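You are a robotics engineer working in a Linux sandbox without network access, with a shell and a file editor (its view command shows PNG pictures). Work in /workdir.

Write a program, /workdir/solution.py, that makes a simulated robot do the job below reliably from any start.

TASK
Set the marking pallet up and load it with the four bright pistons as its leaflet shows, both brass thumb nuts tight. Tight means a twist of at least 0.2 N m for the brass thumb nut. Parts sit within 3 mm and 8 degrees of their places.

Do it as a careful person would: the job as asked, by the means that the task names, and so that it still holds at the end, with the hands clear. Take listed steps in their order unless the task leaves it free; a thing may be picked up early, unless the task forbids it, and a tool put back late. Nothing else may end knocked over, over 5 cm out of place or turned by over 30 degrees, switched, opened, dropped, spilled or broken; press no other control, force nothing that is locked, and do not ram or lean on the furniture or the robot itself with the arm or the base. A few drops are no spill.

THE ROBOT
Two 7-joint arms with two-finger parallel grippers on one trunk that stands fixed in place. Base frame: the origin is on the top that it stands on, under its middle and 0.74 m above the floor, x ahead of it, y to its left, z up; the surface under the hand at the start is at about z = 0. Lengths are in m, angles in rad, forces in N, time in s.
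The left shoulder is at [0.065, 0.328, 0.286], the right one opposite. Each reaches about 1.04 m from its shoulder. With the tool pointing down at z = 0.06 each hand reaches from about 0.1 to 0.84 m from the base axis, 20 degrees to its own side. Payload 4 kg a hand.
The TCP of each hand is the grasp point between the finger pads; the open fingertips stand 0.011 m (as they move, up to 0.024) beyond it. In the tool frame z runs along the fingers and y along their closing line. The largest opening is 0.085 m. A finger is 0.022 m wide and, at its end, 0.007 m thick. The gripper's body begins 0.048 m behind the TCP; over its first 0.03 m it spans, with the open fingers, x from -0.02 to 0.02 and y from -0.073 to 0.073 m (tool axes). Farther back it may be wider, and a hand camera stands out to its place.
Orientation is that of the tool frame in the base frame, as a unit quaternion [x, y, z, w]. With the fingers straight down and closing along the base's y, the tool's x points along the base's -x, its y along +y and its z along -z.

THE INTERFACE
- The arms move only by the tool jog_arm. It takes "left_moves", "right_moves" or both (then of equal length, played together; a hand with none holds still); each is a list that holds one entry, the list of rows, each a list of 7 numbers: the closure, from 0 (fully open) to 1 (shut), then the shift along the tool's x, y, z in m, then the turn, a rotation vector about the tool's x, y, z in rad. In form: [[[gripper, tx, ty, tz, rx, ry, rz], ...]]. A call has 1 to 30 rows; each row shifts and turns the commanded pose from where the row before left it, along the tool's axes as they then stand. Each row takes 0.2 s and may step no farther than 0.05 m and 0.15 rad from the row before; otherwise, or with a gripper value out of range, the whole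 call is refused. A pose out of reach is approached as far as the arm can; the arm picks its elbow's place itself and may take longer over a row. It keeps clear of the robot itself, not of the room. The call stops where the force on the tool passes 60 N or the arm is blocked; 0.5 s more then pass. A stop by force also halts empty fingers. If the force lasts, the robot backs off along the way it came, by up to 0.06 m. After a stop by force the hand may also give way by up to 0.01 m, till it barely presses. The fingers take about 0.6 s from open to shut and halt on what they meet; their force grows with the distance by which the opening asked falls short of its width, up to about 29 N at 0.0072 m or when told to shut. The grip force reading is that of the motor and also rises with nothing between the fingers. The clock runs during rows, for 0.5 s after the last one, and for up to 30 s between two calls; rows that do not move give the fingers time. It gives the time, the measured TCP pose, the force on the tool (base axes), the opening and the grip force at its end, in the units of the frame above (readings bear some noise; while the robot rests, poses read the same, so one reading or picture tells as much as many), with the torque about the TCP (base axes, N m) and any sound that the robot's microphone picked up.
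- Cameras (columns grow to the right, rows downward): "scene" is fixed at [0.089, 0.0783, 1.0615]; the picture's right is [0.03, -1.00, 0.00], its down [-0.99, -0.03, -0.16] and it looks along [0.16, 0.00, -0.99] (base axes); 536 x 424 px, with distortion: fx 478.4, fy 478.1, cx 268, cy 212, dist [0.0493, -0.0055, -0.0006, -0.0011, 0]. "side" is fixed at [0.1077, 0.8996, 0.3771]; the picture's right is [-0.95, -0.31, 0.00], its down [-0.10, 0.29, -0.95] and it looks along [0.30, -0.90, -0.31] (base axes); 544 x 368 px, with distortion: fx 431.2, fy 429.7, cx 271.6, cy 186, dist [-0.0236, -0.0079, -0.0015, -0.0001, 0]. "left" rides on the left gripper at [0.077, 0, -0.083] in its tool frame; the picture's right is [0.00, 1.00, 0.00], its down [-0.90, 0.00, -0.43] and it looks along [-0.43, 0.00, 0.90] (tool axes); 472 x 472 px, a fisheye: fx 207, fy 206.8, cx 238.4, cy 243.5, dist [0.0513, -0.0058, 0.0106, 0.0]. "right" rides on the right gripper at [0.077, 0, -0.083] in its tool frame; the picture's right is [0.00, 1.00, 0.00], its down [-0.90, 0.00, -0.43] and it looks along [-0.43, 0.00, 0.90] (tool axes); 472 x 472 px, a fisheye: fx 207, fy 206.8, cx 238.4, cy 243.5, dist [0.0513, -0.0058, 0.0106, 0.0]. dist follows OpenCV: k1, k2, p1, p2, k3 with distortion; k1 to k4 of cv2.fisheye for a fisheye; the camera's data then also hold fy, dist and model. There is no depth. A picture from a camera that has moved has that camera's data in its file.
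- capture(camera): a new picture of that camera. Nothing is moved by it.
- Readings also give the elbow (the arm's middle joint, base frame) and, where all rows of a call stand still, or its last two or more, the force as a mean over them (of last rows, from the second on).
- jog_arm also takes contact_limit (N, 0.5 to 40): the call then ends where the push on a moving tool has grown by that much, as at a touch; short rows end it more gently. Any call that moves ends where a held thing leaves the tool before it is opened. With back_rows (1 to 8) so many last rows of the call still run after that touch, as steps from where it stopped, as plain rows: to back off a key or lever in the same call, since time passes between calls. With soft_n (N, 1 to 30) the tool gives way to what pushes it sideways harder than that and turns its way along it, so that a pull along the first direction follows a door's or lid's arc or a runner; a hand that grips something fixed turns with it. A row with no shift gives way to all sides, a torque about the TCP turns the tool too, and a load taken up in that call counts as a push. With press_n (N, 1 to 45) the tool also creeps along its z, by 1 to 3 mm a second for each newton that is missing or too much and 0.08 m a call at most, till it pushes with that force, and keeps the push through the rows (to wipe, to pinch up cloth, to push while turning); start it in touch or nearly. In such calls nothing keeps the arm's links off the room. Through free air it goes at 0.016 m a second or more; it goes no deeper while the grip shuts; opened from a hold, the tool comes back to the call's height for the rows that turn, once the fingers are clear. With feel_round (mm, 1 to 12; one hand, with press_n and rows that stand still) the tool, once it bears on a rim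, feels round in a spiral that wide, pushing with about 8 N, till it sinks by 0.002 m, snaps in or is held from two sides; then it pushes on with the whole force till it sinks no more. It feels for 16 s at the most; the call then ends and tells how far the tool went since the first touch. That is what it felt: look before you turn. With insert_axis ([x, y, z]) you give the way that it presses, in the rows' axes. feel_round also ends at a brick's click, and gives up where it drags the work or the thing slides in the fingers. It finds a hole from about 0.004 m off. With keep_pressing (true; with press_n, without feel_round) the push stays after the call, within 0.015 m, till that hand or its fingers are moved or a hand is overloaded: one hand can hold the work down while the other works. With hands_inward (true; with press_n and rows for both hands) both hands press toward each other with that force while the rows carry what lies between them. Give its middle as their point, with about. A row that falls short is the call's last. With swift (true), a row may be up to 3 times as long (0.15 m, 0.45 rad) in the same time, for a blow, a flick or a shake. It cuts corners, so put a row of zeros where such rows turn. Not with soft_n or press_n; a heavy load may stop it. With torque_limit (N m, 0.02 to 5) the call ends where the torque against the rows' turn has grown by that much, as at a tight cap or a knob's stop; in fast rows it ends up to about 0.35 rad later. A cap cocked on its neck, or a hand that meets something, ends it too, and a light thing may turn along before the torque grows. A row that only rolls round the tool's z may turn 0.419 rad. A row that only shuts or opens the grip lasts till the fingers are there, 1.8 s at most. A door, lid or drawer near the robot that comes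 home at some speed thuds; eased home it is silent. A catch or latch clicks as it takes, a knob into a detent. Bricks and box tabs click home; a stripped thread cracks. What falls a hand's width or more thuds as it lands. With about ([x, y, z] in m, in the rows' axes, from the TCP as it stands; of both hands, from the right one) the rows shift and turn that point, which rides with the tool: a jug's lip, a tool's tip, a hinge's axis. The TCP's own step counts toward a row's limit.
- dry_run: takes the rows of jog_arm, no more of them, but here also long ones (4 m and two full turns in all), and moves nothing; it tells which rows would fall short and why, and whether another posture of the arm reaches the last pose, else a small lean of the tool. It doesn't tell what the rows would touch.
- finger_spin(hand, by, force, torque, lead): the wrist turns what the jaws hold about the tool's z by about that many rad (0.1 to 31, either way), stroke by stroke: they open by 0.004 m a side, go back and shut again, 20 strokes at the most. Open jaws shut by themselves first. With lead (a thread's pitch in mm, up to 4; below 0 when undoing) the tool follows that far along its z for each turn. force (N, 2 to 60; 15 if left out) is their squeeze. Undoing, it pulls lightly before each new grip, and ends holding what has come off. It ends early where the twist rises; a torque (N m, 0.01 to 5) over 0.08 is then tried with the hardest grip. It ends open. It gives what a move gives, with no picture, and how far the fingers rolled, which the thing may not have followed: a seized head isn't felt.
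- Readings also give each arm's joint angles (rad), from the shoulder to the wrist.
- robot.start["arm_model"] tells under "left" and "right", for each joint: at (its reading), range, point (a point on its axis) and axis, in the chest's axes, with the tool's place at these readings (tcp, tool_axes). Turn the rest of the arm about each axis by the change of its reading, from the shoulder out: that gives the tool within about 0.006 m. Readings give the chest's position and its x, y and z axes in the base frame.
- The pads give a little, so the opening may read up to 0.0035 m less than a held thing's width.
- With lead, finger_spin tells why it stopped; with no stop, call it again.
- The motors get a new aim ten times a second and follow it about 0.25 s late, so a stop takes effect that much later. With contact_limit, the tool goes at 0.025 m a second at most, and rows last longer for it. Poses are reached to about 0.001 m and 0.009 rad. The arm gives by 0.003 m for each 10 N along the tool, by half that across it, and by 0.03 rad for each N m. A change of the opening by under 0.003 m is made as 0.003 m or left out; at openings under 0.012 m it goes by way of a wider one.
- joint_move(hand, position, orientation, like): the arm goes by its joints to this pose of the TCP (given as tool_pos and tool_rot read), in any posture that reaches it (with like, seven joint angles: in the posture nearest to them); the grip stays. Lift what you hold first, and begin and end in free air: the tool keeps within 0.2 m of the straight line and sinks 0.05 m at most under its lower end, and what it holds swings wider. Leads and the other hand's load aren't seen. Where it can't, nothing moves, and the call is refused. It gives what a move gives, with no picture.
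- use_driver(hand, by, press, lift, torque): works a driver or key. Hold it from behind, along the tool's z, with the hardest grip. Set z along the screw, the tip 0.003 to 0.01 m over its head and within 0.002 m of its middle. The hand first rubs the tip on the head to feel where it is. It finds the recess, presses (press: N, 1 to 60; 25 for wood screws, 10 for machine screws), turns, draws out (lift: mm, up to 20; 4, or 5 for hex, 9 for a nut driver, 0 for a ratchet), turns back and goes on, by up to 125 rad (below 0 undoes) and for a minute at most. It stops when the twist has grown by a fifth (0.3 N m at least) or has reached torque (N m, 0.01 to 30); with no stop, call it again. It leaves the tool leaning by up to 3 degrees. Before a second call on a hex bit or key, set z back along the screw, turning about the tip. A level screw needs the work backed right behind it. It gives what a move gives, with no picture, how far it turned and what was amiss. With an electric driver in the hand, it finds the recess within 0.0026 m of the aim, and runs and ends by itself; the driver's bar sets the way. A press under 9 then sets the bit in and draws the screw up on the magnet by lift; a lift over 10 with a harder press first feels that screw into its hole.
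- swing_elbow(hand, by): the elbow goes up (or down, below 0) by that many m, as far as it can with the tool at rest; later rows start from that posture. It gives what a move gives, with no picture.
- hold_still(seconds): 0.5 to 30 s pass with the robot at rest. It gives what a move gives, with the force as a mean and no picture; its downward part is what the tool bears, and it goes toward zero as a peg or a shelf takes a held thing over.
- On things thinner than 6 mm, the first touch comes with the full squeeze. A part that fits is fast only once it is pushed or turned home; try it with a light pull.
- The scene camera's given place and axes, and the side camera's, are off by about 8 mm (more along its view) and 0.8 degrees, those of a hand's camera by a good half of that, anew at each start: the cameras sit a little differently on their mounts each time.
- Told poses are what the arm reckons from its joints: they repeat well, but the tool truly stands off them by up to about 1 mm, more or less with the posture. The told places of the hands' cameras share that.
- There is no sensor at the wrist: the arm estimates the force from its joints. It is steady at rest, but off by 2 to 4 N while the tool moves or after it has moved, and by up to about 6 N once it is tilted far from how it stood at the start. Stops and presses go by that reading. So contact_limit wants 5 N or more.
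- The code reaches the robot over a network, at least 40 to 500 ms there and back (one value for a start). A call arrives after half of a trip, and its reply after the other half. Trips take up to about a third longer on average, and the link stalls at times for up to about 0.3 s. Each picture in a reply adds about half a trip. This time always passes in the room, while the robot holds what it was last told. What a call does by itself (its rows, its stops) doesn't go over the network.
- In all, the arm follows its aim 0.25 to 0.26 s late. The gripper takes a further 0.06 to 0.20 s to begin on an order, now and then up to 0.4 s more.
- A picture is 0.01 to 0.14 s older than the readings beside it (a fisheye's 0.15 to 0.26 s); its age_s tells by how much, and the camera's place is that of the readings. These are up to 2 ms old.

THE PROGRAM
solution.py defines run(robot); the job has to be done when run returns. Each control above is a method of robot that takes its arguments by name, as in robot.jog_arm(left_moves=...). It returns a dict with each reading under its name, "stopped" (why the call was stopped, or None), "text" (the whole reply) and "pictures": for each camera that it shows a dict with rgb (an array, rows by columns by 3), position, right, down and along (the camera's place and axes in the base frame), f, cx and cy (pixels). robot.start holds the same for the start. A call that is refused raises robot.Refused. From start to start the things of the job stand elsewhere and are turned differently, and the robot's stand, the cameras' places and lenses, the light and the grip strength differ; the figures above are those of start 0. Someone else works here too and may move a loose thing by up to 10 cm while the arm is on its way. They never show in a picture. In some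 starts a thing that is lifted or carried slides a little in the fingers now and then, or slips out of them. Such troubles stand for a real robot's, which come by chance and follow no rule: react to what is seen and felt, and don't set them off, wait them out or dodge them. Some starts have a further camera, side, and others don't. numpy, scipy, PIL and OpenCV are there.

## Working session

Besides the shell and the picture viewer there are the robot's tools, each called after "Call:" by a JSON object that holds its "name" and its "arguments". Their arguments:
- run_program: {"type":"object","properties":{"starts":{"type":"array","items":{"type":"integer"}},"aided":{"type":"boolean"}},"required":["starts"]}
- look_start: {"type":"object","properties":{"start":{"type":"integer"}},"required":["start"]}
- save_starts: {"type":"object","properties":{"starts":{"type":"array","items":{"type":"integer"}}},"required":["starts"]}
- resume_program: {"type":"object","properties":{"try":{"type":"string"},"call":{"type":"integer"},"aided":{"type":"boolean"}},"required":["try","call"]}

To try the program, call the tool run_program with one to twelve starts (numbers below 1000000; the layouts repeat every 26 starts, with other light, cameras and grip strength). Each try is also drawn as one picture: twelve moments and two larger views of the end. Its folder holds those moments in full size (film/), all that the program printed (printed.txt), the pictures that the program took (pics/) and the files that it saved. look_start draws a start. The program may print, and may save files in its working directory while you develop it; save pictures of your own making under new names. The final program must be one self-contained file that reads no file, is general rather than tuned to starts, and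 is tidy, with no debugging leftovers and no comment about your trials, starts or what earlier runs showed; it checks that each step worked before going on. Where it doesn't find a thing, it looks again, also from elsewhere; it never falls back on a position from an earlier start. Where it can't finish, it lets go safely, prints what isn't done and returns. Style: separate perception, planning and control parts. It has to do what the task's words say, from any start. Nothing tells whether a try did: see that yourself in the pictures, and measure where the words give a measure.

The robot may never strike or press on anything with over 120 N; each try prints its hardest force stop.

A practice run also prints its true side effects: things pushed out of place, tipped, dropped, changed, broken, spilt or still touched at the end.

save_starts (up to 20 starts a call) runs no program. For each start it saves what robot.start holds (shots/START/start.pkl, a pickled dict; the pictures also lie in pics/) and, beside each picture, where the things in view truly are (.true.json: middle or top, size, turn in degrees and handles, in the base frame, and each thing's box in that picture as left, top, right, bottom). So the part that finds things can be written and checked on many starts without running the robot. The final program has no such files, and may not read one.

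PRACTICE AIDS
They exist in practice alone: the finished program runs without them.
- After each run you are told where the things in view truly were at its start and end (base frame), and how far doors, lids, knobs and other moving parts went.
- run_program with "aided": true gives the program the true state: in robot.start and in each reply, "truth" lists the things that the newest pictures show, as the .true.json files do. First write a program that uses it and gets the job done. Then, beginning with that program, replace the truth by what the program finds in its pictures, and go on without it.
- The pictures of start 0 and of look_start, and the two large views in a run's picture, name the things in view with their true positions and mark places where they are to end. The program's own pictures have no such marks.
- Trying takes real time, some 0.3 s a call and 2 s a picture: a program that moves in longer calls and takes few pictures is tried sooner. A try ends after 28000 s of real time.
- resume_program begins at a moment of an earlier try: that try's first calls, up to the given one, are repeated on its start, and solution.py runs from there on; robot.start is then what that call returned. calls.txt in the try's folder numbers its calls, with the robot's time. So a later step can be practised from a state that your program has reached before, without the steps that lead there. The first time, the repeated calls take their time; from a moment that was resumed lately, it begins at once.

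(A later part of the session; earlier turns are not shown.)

```bash
cd /workdir && grep -hE "views|piston" tmp/r2 | cut -c1-130; grep -h views tmp/r1; cat src/80_handler.py
```

```text
029_start59 8 views 14 s kit (312.5 297.7 20.0) yaw 90.0 tilt 0.0 missing [] leads []
   narrow piston  (161.0 -210.0 -0.0) yaw -24.0 tilt 0.0 sc 0.92 gr 2.27 S err [-1.  -1.  -0.5] yaw 2.0 tilt 0.0 BORE 0.34
   narrow piston  (254.6 -166.6 -0.0) yaw 0.0 tilt 0.0 sc 1.02 gr 1.44 S err [-0.4 -0.6 -0.5] yaw -2.0 tilt 0.0 BORE 2.08
   wide piston    (97.1 25.1 -0.0) yaw -5.9 tilt 0.0 sc 1.13 gr 0.84 S err [-0.9  0.1 -0. ] yaw -0.9 tilt 0.0 BORE 1.67
   wide piston    (193.1 -91.3 -0.0) yaw -88.0 tilt 0.0 sc 1.07 gr 1.26 S err [-0.9 -0.3 -0. ] yaw 2.0 tilt 0.0 BORE 0.77
029_start60 9 views 16 s kit (362.9 596.7 20.0) yaw 89.9 tilt 0.0 missing [] leads []
   narrow piston  (198.3 142.7 -0.0) yaw -40.0 tilt 0.0 sc 0.97 gr 1.34 S err [-0.7 -0.3 -0.5] yaw -3.0 tilt 0.0 BORE 0.64
   narrow piston  (293.0 166.8 -0.0) yaw -0.3 tilt 0.0 sc 1.03 gr 1.24 S err [-1.  -2.2 -0.5] yaw -85.3 tilt 0.0 BORE -0.00
   wide piston    (154.0 346.4 -0.0) yaw -34.8 tilt 0.0 sc 1.08 gr 0.81 S err [-1.  -1.6 -0. ] yaw -2.8 tilt 0.0 BORE 2.20
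   wide piston    (107.0 228.4 -0.0) yaw -0.0 tilt 0.0 sc 0.89 gr 1.31 S err [-1.  -1.6 -0. ] yaw -12.0 tilt 0.0 BORE 0.00
028_start36 11 views 25 s kit (363.1 597.4 20.0) yaw 89.8 tilt 0.0 missing [] leads []
   narrow piston  (216.9 298.2 -0.0) yaw 82.3 tilt 0.0 sc 0.96 gr 1.07 S err [-0.1  0.2 -0.5] yaw -0.7 tilt 0.0 BORE 0.08
   narrow piston  (271.1 135.2 -0.0) yaw 0.1 tilt 0.0 sc 0.84 gr 2.01 S err [-0.9 -0.8 -0.5] yaw -75.9 tilt 0.0 BORE 0.00
   wide piston    (148.8 183.0 -0.0) yaw -2.1 tilt 0.0 sc 0.90 gr 1.34 S err [-1.2  0.  -0. ] yaw -2.1 tilt 0.0 BORE 0.45
   wide piston    (205.3 29.2 -0.0) yaw -16.1 tilt 0.0 sc 0.93 gr 2.03 S err [-0.7  0.2 -0. ] yaw -1.1 tilt 0.0 BORE 2.32
028_start37 7 views 14 s kit (362.4 497.7 20.0) yaw 90.0 tilt 0.0 missing [] leads []
   narrow piston  (167.6 234.5 -0.0) yaw -74.2 tilt 0.0 sc 0.90 gr 1.15 S err [-0.4 -0.5 -0.5] yaw -2.2 tilt 0.0 BORE 0.04
   narrow piston  (313.8 -42.7 -0.0) yaw 5.2 tilt 0.0 sc 0.99 gr 1.75 S err [-1.2 -1.7 -0.5] yaw 0.2 tilt 0.0 BORE 1.99
   wide piston    (222.1 90.1 -0.0) yaw -37.6 tilt 0.0 sc 0.97 gr 1.49 S err [-0.9  0.1 -0. ] yaw 1.4 tilt 0.0 BORE 1.16
   wide piston    (228.0 -62.2 -0.0) yaw -28.1 tilt 0.0 sc 0.89 gr 1.77 S err [-2.  -0.2 -0. ] yaw -0.1 tilt 0.0 BORE 1.75
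028_start38 7 views 11 s kit (313.4 547.8 20.0) yaw 90.0 tilt 0.0 missing [] leads []
   narrow piston  (136.1 58.2 -0.0) yaw -6.1 tilt 0.0 sc 0.94 gr 1.52 S err [ 0.1  0.2 -0.5] yaw 0.9 tilt 0.0 BORE 0.95
   narrow piston  (236.9 130.9 -0.0) yaw 9.7 tilt 0.0 sc 0.97 gr 1.21 S err [-0.1 -0.1 -0.5] yaw 1.7 tilt 0.0 BORE 0.22
   wide piston    (145.4 154.7 0.0) yaw -0.0 tilt 0.0 sc 0.97 gr 1.23 S err [-0.6 -1.3  0. ] yaw -27.0 tilt 0.0 BORE 0.00
   wide piston    (221.2 26.2 -0.0) yaw 20.0 tilt 0.0 sc 0.89 gr 2.18 S err [-0.8  0.2 -0. ] yaw -1.0 tilt 0.0 BORE 0.12
029_start52 14 views 32 s kit (346.8 302.9 20.0) yaw 89.2 tilt 0.0 missing [] leads []
029_start53 10 views 22 s kit (377.4 484.7 20.0) yaw 89.4 tilt 0.0 missing [] leads []
029_start55 7 views 15 s kit (312.1 850.3 20.0) yaw 87.5 tilt 0.0 missing [] leads []
028_start34 8 views 13 s kit (363.6 598.9 20.0) yaw 90.0 tilt 0.0 missing [] leads []
# ======================================================================================
# Control: taking and putting parts
# ======================================================================================


class Handler:
    """Takes parts and puts them down, and checks each move by sight and by feel."""

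    def __init__(self, scout):
        self.scout, self.rig, self.scene = scout, scout.rig, scout.scene
        self.shunned = []

    # ---- where a part can go ----

    def place_targets(self, part):
        """The open places for a part on which no other part lies."""
        kind, strays = part.kind, joined(other.solid for other in self.scene.strays() if other is not part)
        targets = [place_target(kind, self.scene.pallet, goal) for goal in self.scene.open_goals(kind)]
        return [t for t in targets if strays.distance(apply(t.frames[0], kind.model.hull)).min() > 0]

    def bench_targets(self, part, stance):
        spots = spare_spots(self.scene, part, [arm.chain for arm in self.rig.arms], self.rig.stand)
        return bench_targets(part.kind, spots, stance)

    def stopovers(self, part, stance, onward):
        """Ways of putting a part on the bench in a stance, by the cost of going on to one of some targets."""
        targets = self.bench_targets(part, stance)
        if np.isclose(stance[2, 2], math.cos(math.radians(TIPPING))):
            return [Target(target.frames, cost=3 * REGRASP) for target in targets]
        for arm in self.rig.arms if targets else ():
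            planner, extra = self.scout.planner(arm, part), REGRASP + ARM_CHANGE * (arm is not self.scout.arm)
            grasps = planner.grasps_for(Part(part.kind, targets[0].frames[0], STEADY), onward)
            for target in targets:
                station = planner.picking(Part(part.kind, target.frames[0], STEADY), onward, grasps,
                                          limit=min(target.cost, min(t.cost for t in targets) + AWKWARD) - extra)
                target.cost = station.cost + extra if station else target.cost
        return sorted(targets, key=lambda target: target.cost)

    def best_way(self, part, targets, best=None):
        """The cost, arm and grasp that bring a part to one of some targets, unless a better way is known."""
        for arm in sorted(self.rig.arms, key=lambda arm: arm is not self.scout.arm) if targets else ():
            extra = ARM_CHANGE * (arm is not self.scout.arm)
            station = self.scout.planner(arm, part).picking(
                part, targets, reachable_grasps(part), self.shunned, best[0] - extra if best else np.inf)
            best = (station.cost + extra, arm, station, targets) if station else best
        return best

    def choose(self, part):
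        """How to take a part: to its place if that can well be done, else to where it can be gripped anew.

        A fallen part may have to be put down several times: in the open, and then more nearly upright.
        A fallen piston is always stood up first, so that its bore can be found.
        """
        targets = self.place_targets(part)
        way = None if part.fallen and part.kind in PISTONS else self.best_way(part, targets)
        for i, stance in enumerate(stances(part) if targets else ()):
            if not way or way[0] > (UNTRIED if i else AWKWARD):
                stopovers = self.stopovers(part, stance, targets)
                way, targets = self.best_way(part, stopovers, way), targets + stopovers[:16]
        if not way:
            self.scout.look_at(part.middle, 0.17, part)
            self.scene.expect_change(self.scene.pallet[:3, 3], part.kind)
            raise Trouble(f"found no way to bring the {part.kind.name} to its place")
        return way[1:]

    # ---- taking ----

    def track(self, arm, part, planned, station, at_hand=False):
        """Looks at a part again, and gives the station's pose moved along with it.

        Between the fingers it can be hard to make out; unless it shows elsewhere, they are left to feel for it.
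        """
        kind = planned.kind
        self.scene.update(self.rig.look(arm), part, FAIR if at_hand else np.inf)
        if at_hand and part not in self.scene.parts and self.scene.missing(kind):
            self.scene.parts.append(part)
        if part.goal is not None:
            raise Trouble(f"the {kind.name} is in its place already")
        distance, angle = kind.mismatch(part.frame, planned.frame, kind.is_round and part.fallen)
        if part not in self.scene.parts or part.kind is not kind or distance > 0.007 or angle > 0.3:
            self.scene.expect_change(planned.middle, kind)
            raise Trouble(f"the {kind.name} is not where it was seen")
        return kind.twin(part.frame, planned.frame, kind.is_round) @ inverse(planned.frame) @ station.tool

    def grip(self, arm, part, planned, station, tool):
        """Brings the fingers round a part and shuts them."""
        kind, grip = part.kind, station.grip
        stopped = arm.jog(tool, step=0.005, pause=1, contact_limit=9)
        if stopped and gap(arm.tool, tool)[0] > 0.003:
            raise Trouble(f"the fingers met something on their way to the {kind.name}")
        tool = self.track(arm, part, planned, station, at_hand=True)
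        if gap(tool, arm.aim)[0] > MM or gap(tool, arm.aim)[1] > 0.03:
            arm.jog(tool, step=0.003, contact_limit=9)
        hold = squared(grip, inverse(arm.tool) @ part.frame)
        arm.set_opening(0)
        if abs(arm.opening - grip.width) > 0.004:
            self.scene.expect_change(part.middle, kind)
            part.since = self.scene.epoch
            arm.set_opening(max(arm.opening, grip.width) + PLAY)
            raise Trouble(f"the fingers did not shut on the {kind.name}")
        self.scene.parts.remove(part)
        arm.kind, arm.grip, arm.hold = kind, grip, hold

    def take(self, part):
        """Takes a part and lifts it; gives the targets at which it can be put."""
        planned = copy.copy(part)
        arm, station, targets = self.choose(part)
        self.scout.employ(arm)
        self.shunned.append(station.tool)
        self.scout.go(arm, station.entry)
        arm.set_opening(self.scout.planner(arm, part).widest_opening(station.grip.width, station.tool))
        tool = self.track(arm, part, planned, station)
        if not part.trusted:
            raise Trouble(f"what was taken for a {part.kind.name} does not look like one from near")
        hover = tool @ pose(-HOVER * Z)
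        arm.jog(hover)
        try:
            self.grip(arm, part, planned, station, tool)
        except Trouble:
            arm.jog(hover)
            raise
        self.shunned.clear()
        lift = max(least_lift(arm.kind), carry_lift(arm.kind, part.frame))
        if arm.chain.refine(arm.posture, shifted(arm.aim, (lift + 0.02) * Z), 8)[1] > MM:
            lift = least_lift(arm.kind)
        arm.rise(lift, step=0.015)
        self.scout.check_load(arm)
        return targets

    # ---- putting ----

    def measure_hold(self, arm):
        """Looks at the held part and the pallet in one picture."""
        self.scout.check_load(arm)
        view = self.rig.look(arm)
        fit = self.scene.find_held(view, arm.kind, arm.grip, arm.tool, arm.hold)
        if fit.support > 0.4:
            arm.hold = fit.frame
        view.blockers += arm.load().moved(arm.tool).grown(MM)
        self.scene.follow_pallet(view)
        return view

    def seat_pose(self, arm, station):
        """The tool's pose that has the held part at its target."""
        frame = station.tool @ station.hold
        if station.target.goal is not None:
            frame = arm.kind.twin(self.scene.pallet @ station.target.goal, frame)
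        return frame @ inverse(arm.hold)

    def lower(self, arm, seat, slack):
        """Lets the held part down, feeling for the way in where it catches; tells whether it got near enough.

        The mask plate can catch on the studs' shoulders just over its place, so less slack lets it off at first.
        """
        for attempt in range(3):
            if attempt:
                arm.feel_for_hole(10, 0.003)
            arm.rise(seat[2, 3] - 0.002 - arm.aim[2, 3], step=0.003, contact_limit=8)
            self.scout.check_load(arm)
            if arm.tool[2, 3] - seat[2, 3] < (0.0015 if arm.kind is MASK and attempt < 2 else slack):
                return True
        return False

    def swing_tab(self, arm, seat, offset):
        """Dips the held pin into a tab that lies off the pallet's hole, and draws it over that hole."""
        arm.jog(shifted(seat, offset + (PIN.entry + 0.002) * Z))
        if not self.lower(arm, seat, PIN.entry - TAB_HEIGHT * MM / 2):
            return False
        if arm.tool[2, 3] - seat[2, 3] > 0.005:
            arm.jog(shifted(arm.aim, MM * Z - offset), step=0.003)
        return True

    def insert(self, arm, station):
        """Lines the held part up over its target by sight and lets it down; tells whether it got there."""
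        kind, goal = arm.kind, station.target.goal
        entry = 0.0 if goal is None else kind.entry
        seat = self.seat_pose(arm, station)
        arm.jog(shifted(seat, (arm.aim[2, 3] - seat[2, 3]) * Z))
        arm.jog(shifted(seat, (entry + 0.007) * Z), step=0.005, pause=1, contact_limit=12)
        view = self.measure_hold(arm)
        seat = self.seat_pose(arm, station)
        if gap(arm.tool, shifted(seat, (entry + 0.007) * Z))[0] > 0.012:
            return False
        if goal is None:
            arm.rise(seat[2, 3] - 0.006 - arm.aim[2, 3], step=0.003, contact_limit=8)
            return arm.tool[2, 3] - seat[2, 3] < 0.008
        if kind is PIN:
            self.scene.follow_tab(view, goal)
        if kind is PIN and norm(offset := self.scene.tab_offset(goal)) > 0.8 * MM:
            if not self.swing_tab(arm, seat, offset):
                return False
        else:
            arm.jog(shifted(seat, (entry + 0.002) * Z))
        return self.lower(arm, shifted(seat, kind.proud * Z), 0.0025 if kind in PISTONS else 0.005)

    def bring(self, arm, targets):
        """Carries the held part to one of some targets; gives the station if it's ready to be let go there."""
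        shunned = []
        for _ in range(4):
            station = targets and self.scout.planner(arm).placing(arm.kind, arm.grip, arm.hold, targets, shunned)
            if not station:
                break
            if not self.scout.reach(arm, station.entry):
                shunned.append(station.tool)
                continue
            arm.play([np.zeros(6)])
            self.measure_hold(arm)
            seat = self.seat_pose(arm, station)
            targets = [t if t.goal is None else place_target(arm.kind, self.scene.pallet, t.goal) for t in targets]
            if gap(seat, station.tool)[0] > 0.02 or gap(seat, station.tool)[1] > 0.2:
                continue
            height = arm.aim[2, 3]
            if self.insert(arm, station):
                return station
            arm.rise(max(0.0, height - arm.aim[2, 3]), step=0.012)
            targets = [t for t in targets if t.goal is not None or not t.shares_spot(station.target)]
        return None

    def draw_back(self, arm, width):
        """Opens the fingers, lifts them clear and gives a picture of what they held."""
        arm.set_opening(max(arm.opening, width + PLAY))
        arm.rise(0.05, step=0.012, pause=1)
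        return self.rig.look(arm)

    def let_go(self, arm, station):
        """Releases the held part, and looks whether it stays where it was put."""
        scene, kind, goal, frame = self.scene, arm.kind, station.target.goal, arm.tool @ arm.hold
        if goal is not None:
            frame = shifted(kind.twin(scene.pallet @ goal, frame, kind.symmetry == 1), kind.proud * Z)
        arm.kind = None
        view = self.draw_back(arm, arm.grip.width)
        part = scene.find_seated(view, kind, frame)
        scene.parts.append(part)
        if kind is PIN and goal is not None:
            scene.follow_tab(view, goal)
        scene.notice_seated(part, DOUBTFUL)
        if part.goal is not None or part.score > SURE and scene.stud_under(part) is not None:
            scene.follow_pallet(view)
        else:
            scene.expect_change(frame[:3, 3], kind)
            scene.update(view, part)
        arm.rise(max(0.0, arm.chain.tool(station.entry)[2, 3] - arm.aim[2, 3]))

    def put(self, targets):
        """Puts the held part at one of some targets, or failing that on the bench."""
        arm = self.scout.arm
        station = self.bring(arm, targets)
        if station is None:
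            self.put_aside(arm)
        else:
            self.let_go(arm, station)

    def put_aside(self, arm):
        """Puts the held part on a free spot of the bench, or failing that right where it is."""
        part = Part(arm.kind, arm.tool @ arm.hold, LEANING)
        tries = (self.bring(arm, self.bench_targets(part, stance)) for stance in stances(part))
        station = next(filter(None, tries), None)
        if station is None:
            arm.rise(-apply(arm.tool, arm.balls()[:, :3])[:, 2].min(), step=0.004, contact_limit=8)
            station = Station(arm.tool, arm.posture, 0.0, Target(None), arm.grip, arm.hold)
        self.let_go(arm, station)

    # ---- the thumb nuts ----

    def felt_twist(self, arm):
        """Turns a nut a little with the hardest grip; its twist is what the wrist loses on letting go."""
        arm.set_opening(0)
        arm.jog(arm.aim @ flat_pose(0, 0, 0, 0.1))
        gripped = arm.torque[2]
        arm.set_opening(NUT.width + PLAY)
        return gripped - arm.torque[2]

    def screw_down(self, arm, tool):
        """Spins a nut down its stud and tightens it; tells whether it is felt to be tight.

        A leaning hand wanders off the nut as it spins, so it is set back on it more often.
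        """
        stint = 15.0 if np.pi - tilt_of(tool) < 0.02 else 5.0
        for spun in np.arange(0, 80, stint):
            height = max(NUT.proud - spun / (2 * np.pi) * THREAD_PITCH * MM, MM)
            aim = shifted(tool @ flat_pose(0, 0, 0, yaw_of(inverse(tool) @ arm.aim)), height * Z)
            arm.set_opening(NUT.width + 2 * PLAY)
            if arm.jog(aim, step=0.005, contact_limit=9) and gap(arm.tool, aim)[0] > 0.004:
                return False
            if arm.spin(stint, 1.6 * TIGHT, THREAD_PITCH):
                arm.make_room_to_roll(0.9)
                twists = []
                while len(twists) < 8 and max(twists, default=0) < 1.25 * TIGHT:
                    twists.append(self.felt_twist(arm))
                if max(twists) > TIGHT:
                    return True
        return False

    def tighten(self, nut):
        """Tightens a nut that sits on its stud; it counts once it is felt to be tight and seen to be down."""
        scene, seat = self.scene, self.scene.pallet @ self.scene.stud_under(nut)
        ways = [(arm, self.scout.planner(arm, nut).spinning(seat)) for arm in self.rig.arms]
        arm, station = min(((arm, station) for arm, station in ways if station), default=(None, None),
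                           key=lambda way: way[1].cost + ARM_CHANGE * (way[0] is not self.scout.arm))
        if station is None:
            raise Trouble("found no way to turn the thumb nut")
        self.scout.employ(arm)
        self.scout.go(arm, station.entry)
        tight = self.screw_down(arm, station.tool)
        view = self.draw_back(arm, NUT.width + PLAY)
        seen = scene.find_seated(view, NUT, seat, nut)
        if tight:
            scene.claim_goal(seen)
        if seen.goal is None:
            scene.expect_change(seat[:3, 3], NUT)
            scene.update(view, nut)
            raise Trouble("a thumb nut is not tight yet")
        vars(nut).update(vars(seen))
```

```bash
cd /workdir && cat src/90_job.py src/75_scout.py; cat dev/brief.sh; cat build.py
```

```text
# ======================================================================================
# Control: the job
# ======================================================================================


class Job:
    """Works through the leaflet's steps in their order."""

    def __init__(self, robot):
        self.scout = Scout(robot)
        self.handler, self.scene = Handler(self.scout), self.scout.scene

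    def find(self, kind):
        """The loose parts of a kind, the surest first; looks round where something may have changed."""
        scene, scout = self.scene, self.scout
        changed, scene.changed = scene.changed, None
        if changed is not None and norm(changed[:2] - scene.pallet[:2, 3]) < 0.2:
            scout.inspect()
        if scene.missing(kind):
            scene.ground.searched[:] = False
            if changed is not None:
                scout.look_at(changed, 0.22)
            scout.search([kind], scene.middle() if changed is None else changed)
        parts = [part for part in scene.loose(kind) if part.trusted or part.score > LIKELY and not part.fallen]
        return sorted(parts, key=lambda part: (not part.trusted, part not in scene.strays(), -part.score))

    def advance(self, kind):
        """Brings one more part of a kind to its place, or nearer to it."""
        parts = self.find(kind)
        if self.scene.next_kind() is not kind:
            return
        if not parts:
            raise Trouble(f"found no {kind.name}")
        part = parts[0]
        if kind in PISTONS:
            self.scout.find_bore(part)
        if self.scene.stud_under(part) is not None:
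            self.handler.tighten(part)
        elif part in self.scene.loose(kind):
            self.handler.put(self.handler.take(part))

    def work(self):
        """Each step gets some spare tries, and the pallet is inspected before the next one begins."""
        tries = {kind: 12 + 2 * len(kind.goals) for kind in STEPS}
        while (kind := self.scene.next_kind()) and tries[kind]:
            tries[kind] -= 1
            try:
                self.advance(kind)
                if not self.scene.open_goals(kind):
                    self.scout.inspect()
            except Trouble as trouble:
                print(trouble)
                self.free_hands()

    def free_hands(self):
        for arm in self.scout.rig.arms:
            if arm.kind:
                with contextlib.suppress(Trouble):
                    self.handler.put_aside(arm)

    def finish(self):
        """Lets go, takes the hands away and reports."""
        self.free_hands()
        for arm in self.scout.rig.arms:
            if arm.rest is not None:
                with contextlib.suppress(Trouble):
                    self.scout.park(arm)
        undone = [f"{len(goals)} x {kind.name}" for kind in STEPS if (goals := self.scene.open_goals(kind))]
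        print("Not done: " + ", ".join(undone) if undone else "The pallet is set up and loaded; both nuts are tight.")


def run(robot):
    job = Job(robot)
    try:
        job.scout.survey()
        job.work()
    except Trouble as trouble:
        print(trouble)
    job.finish()
# ======================================================================================
# Control: getting about and looking
# ======================================================================================

CALIBRATION_VIEWS = ((0.36, 0, 0, (0, 0)), (0.25, -70, 0, (0, 22)), (0.19, -150, 0, (-12, 0)),
                     (0.25, 0, -15, (10, 0)), (0.25, 70, 0, (0, -22)))
INSPECTION_VIEWS = ((0.24, 0, 0, (0, 24)), (0.24, 0, 0, (0, -24)))
PLAIN_BORE = 0.6


class Scout:
    """Takes the arms through free space, and keeps the scene up to date from their cameras."""

    def __init__(self, robot):
        self.rig, self.scene = Rig(robot), Scene()
        self.cameras = list(robot.start["pictures"])
        self.first_views = [self.rig.view(picture) for picture in robot.start["pictures"].values()]
        self.arm = None

    def planner(self, arm, but=None):
        other = self.rig.other(arm)
        solid = self.scene.obstacles(but) + self.rig.stand + other.solid(other.rest)
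        return Planner(arm.chain, solid, arm.posture)

    def reach(self, arm, posture):
        """Takes an arm to a posture by a free route; tells whether it got there."""
        for _ in range(3):
            solid = self.scene.obstacles() + self.rig.stand + self.rig.other(arm).solid()
            route = Space(arm.chain, solid).route(arm.posture, posture, arm.balls())
            if route is not None and arm.follow(route):
                return True
            self.check_load(arm)
            if arm.tool[2, 3] < 2 * CARRY_HEIGHT:
                arm.rise(0.03, step=0.005, contact_limit=12)
            elif route is None:
                break
        return False

    def go(self, arm, posture):
        if not self.reach(arm, posture):
            raise Trouble("found no way for the arm")
        self.check_load(arm)

    def check_load(self, arm):
        if arm.has_lost_load():
            kind, arm.kind = arm.kind, None
            self.scene.expect_change(arm.tool[:3, 3], kind)
            raise Trouble(f"the {kind.name} slipped out of the fingers")

    def park(self, arm):
        if travel(arm.posture, arm.rest) > 0.1:
            self.go(arm, arm.rest)

    def employ(self, arm):
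        """Clears the way for one arm, and measures its camera if that is still to do."""
        self.park(self.rig.other(arm))
        if arm.mount is None:
            self.calibrate(arm)
        self.arm = arm

    def view_from(self, arm, point, distance, **wishes):
        """A picture of a point, or None if the arm can't get where it would show it."""
        posture = self.planner(arm).vantage(point, distance, **wishes)
        if posture is None or not self.reach(arm, posture):
            return None
        arm.set_opening(FULL_OPENING)
        return self.rig.look(arm)

    def look_at(self, point, distance, focus=None, **wishes):
        view = self.view_from(self.arm, point, distance, **wishes)
        if view:
            self.scene.update(view, focus if focus and self.scene.in_sight(view, focus) else None)

    def find_bore(self, piston):
        """Looks at a standing piston from the sides, first where its pin bore seems to be, till that shows plainly."""
        facing = self.arm.facing(piston.middle)
        for side in facing + np.radians([45, -45, 90, 0, 70]):
            if piston.bore >= PLAIN_BORE or piston.fallen or piston not in self.scene.parts:
                return
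            side = yaw_of(piston.frame) + np.pi / 2 if piston.bore > 0 else side
            turns = {sign: wrap(side - sign * math.radians(70) - facing, np.pi) for sign in (-1, 1)}
            sign = min(turns, key=lambda sign: abs(turns[sign]))
            self.look_at(piston.middle, 0.2, piston, yaw=facing + turns[sign], bearing=np.radians([-20, sign * 45]))

    def pallet_views(self, arm, layout, offset=0.0):
        """Pictures of the pallet from distances, yaws, pitches and bearings; yaw 0 faces away from the arm."""
        centre = self.scene.pallet[:3, 3]
        views = [self.view_from(arm, centre, distance, yaw=arm.facing(centre) + offset + math.radians(yaw),
                                pitch=math.radians(pitch), bearing=np.radians(bearing))
                 for distance, yaw, pitch, bearing in layout]
        return [view for view in views if view]

    def calibrate(self, arm):
        """Measures a hand's camera on the pallet, and the pallet with it."""
        scene = self.scene
        for offset in (0.0, 0.5, -0.5):
            views = self.pallet_views(arm, CALIBRATION_VIEWS, offset)
            if len(views) < 3:
                continue
            pallet = scene.pallet if scene.views else levelled(find_pallet(views[0]).frame)
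            mount, fit = calibrate([(view, view.blockers + scene.solids()) for view in views], pallet)
            if fit.support > 0.7:
                break
        else:
            raise Trouble(f"the {arm.side} hand's camera could not be measured")
        arm.mount = mount
        scene.set_pallet(fit.frame)
        for view in views:
            view.trust = 1
        if not scene.views:
            scene.read_layout(self.first_views + views)
        for view in views:
            scene.update(view)

    def find_layout(self):
        """Finds the pallet; where the arms may hide it, they are drawn up and aside for another look."""
        self.scene.read_layout(self.first_views)
        for _ in range(2):
            if self.scene.pallet is None:
                for arm in self.rig.arms:
                    arm.jog(shifted(arm.aim, [0, math.copysign(0.1, arm.chain.shoulder[1]), 0.04]), contact_limit=12)
                self.first_views = [self.rig.capture(camera) for camera in self.cameras]
                self.scene.read_layout(self.first_views)
        if self.scene.pallet is None:
            raise Trouble("found no pallet")

    def survey(self):
        """Finds the pallet, the kit board and all the parts."""
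        scene = self.scene
        self.find_layout()
        for arm in self.rig.arms:
            arm.rest = rest_posture(arm.chain, scene.obstacles() + self.rig.stand)
        self.employ(min(self.rig.arms, key=lambda arm: -arm.chain.shoulder[1] * scene.middle()[1]))
        if scene.kit is not None:
            for along in (0.1, -0.06):
                self.look_at(scene.kit[:3, 3] + along * X, 0.26)
        self.search(STEPS, scene.middle())

    def search(self, kinds, near):
        """Follows hints and looks over the bench, from a point outward, till none of some kinds is missing."""
        scene, spots, checked = self.scene, self.scene.ground.spots, []
        wanted = (scene.obstacles()[1:].distance(spots + 0.03 * Z) > 0) & (self.rig.stand.distance(spots) > 0.01)
        wanted &= (spots[..., 1] < scene.bench_end) & (spots[..., 1] > scene.bench_end - 0.9)
        while missing := [kind for kind in kinds if scene.missing(kind)]:
            hints = [hint for hint in scene.hints(missing, near) if all(norm(hint[0] - p) > 0.04 for p in checked)]
            if hints:
                point, part = hints[0]
                checked.append(point)
                self.look_at(point, 0.17, part)
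            elif (spot := scene.ground.next_search(wanted, near)) is not None:
                self.look_at(spot, 0.27)
            else:
                return

    def inspect(self):
        """Looks at the pallet from two sides, and checks that what was seated still is."""
        square = wrap(yaw_of(self.scene.pallet) + np.pi / 2 - self.arm.facing(self.scene.pallet[:3, 3]), np.pi)
        views = self.pallet_views(self.arm, INSPECTION_VIEWS, square)
        for view in views:
            self.scene.follow_pallet(view)
        self.scene.check_seated(views)
        for view in views:
            self.scene.update(view)
#!/bin/bash
# very brief log: picks, drops, troubles
grep -v "^  #\|^     \|== PUT\|== STATE\|== INSPECT\|^  File\|^    \|== SPIN\|== mount\|== SURVEY" runs/$1/printed.txt | sed 's/== //; s/ yaw / y/; s/ tilt / t/; s/ sc / s/; s/ gr [0-9.]*//' | cut -c1-${2:-130} | uniq -c | sed 's/^ *1 //'
import glob,sys
def source(): return "\n\n".join(open(f).read() for f in sorted(glob.glob('/workdir/src/*.py')))
if __name__=='__main__':
    s=source(); a=sys.argv[1:]
    if a and a[0]=='dev':
        s+="\nRESUME = %r\n"%(a[1] if len(a)>1 and a[1]!='-' else None)+open('/workdir/dev/hooks.py').read()
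        if len(a)>2: s+=open(a[2]).read()
    compile(s,'solution.py','exec'); open('/workdir/solution.py','w').write(s); print(len(s.split('\n')),'lines')
```

```bash
cd /workdir && python3 build.py dev
```

```text
2998 lines
```

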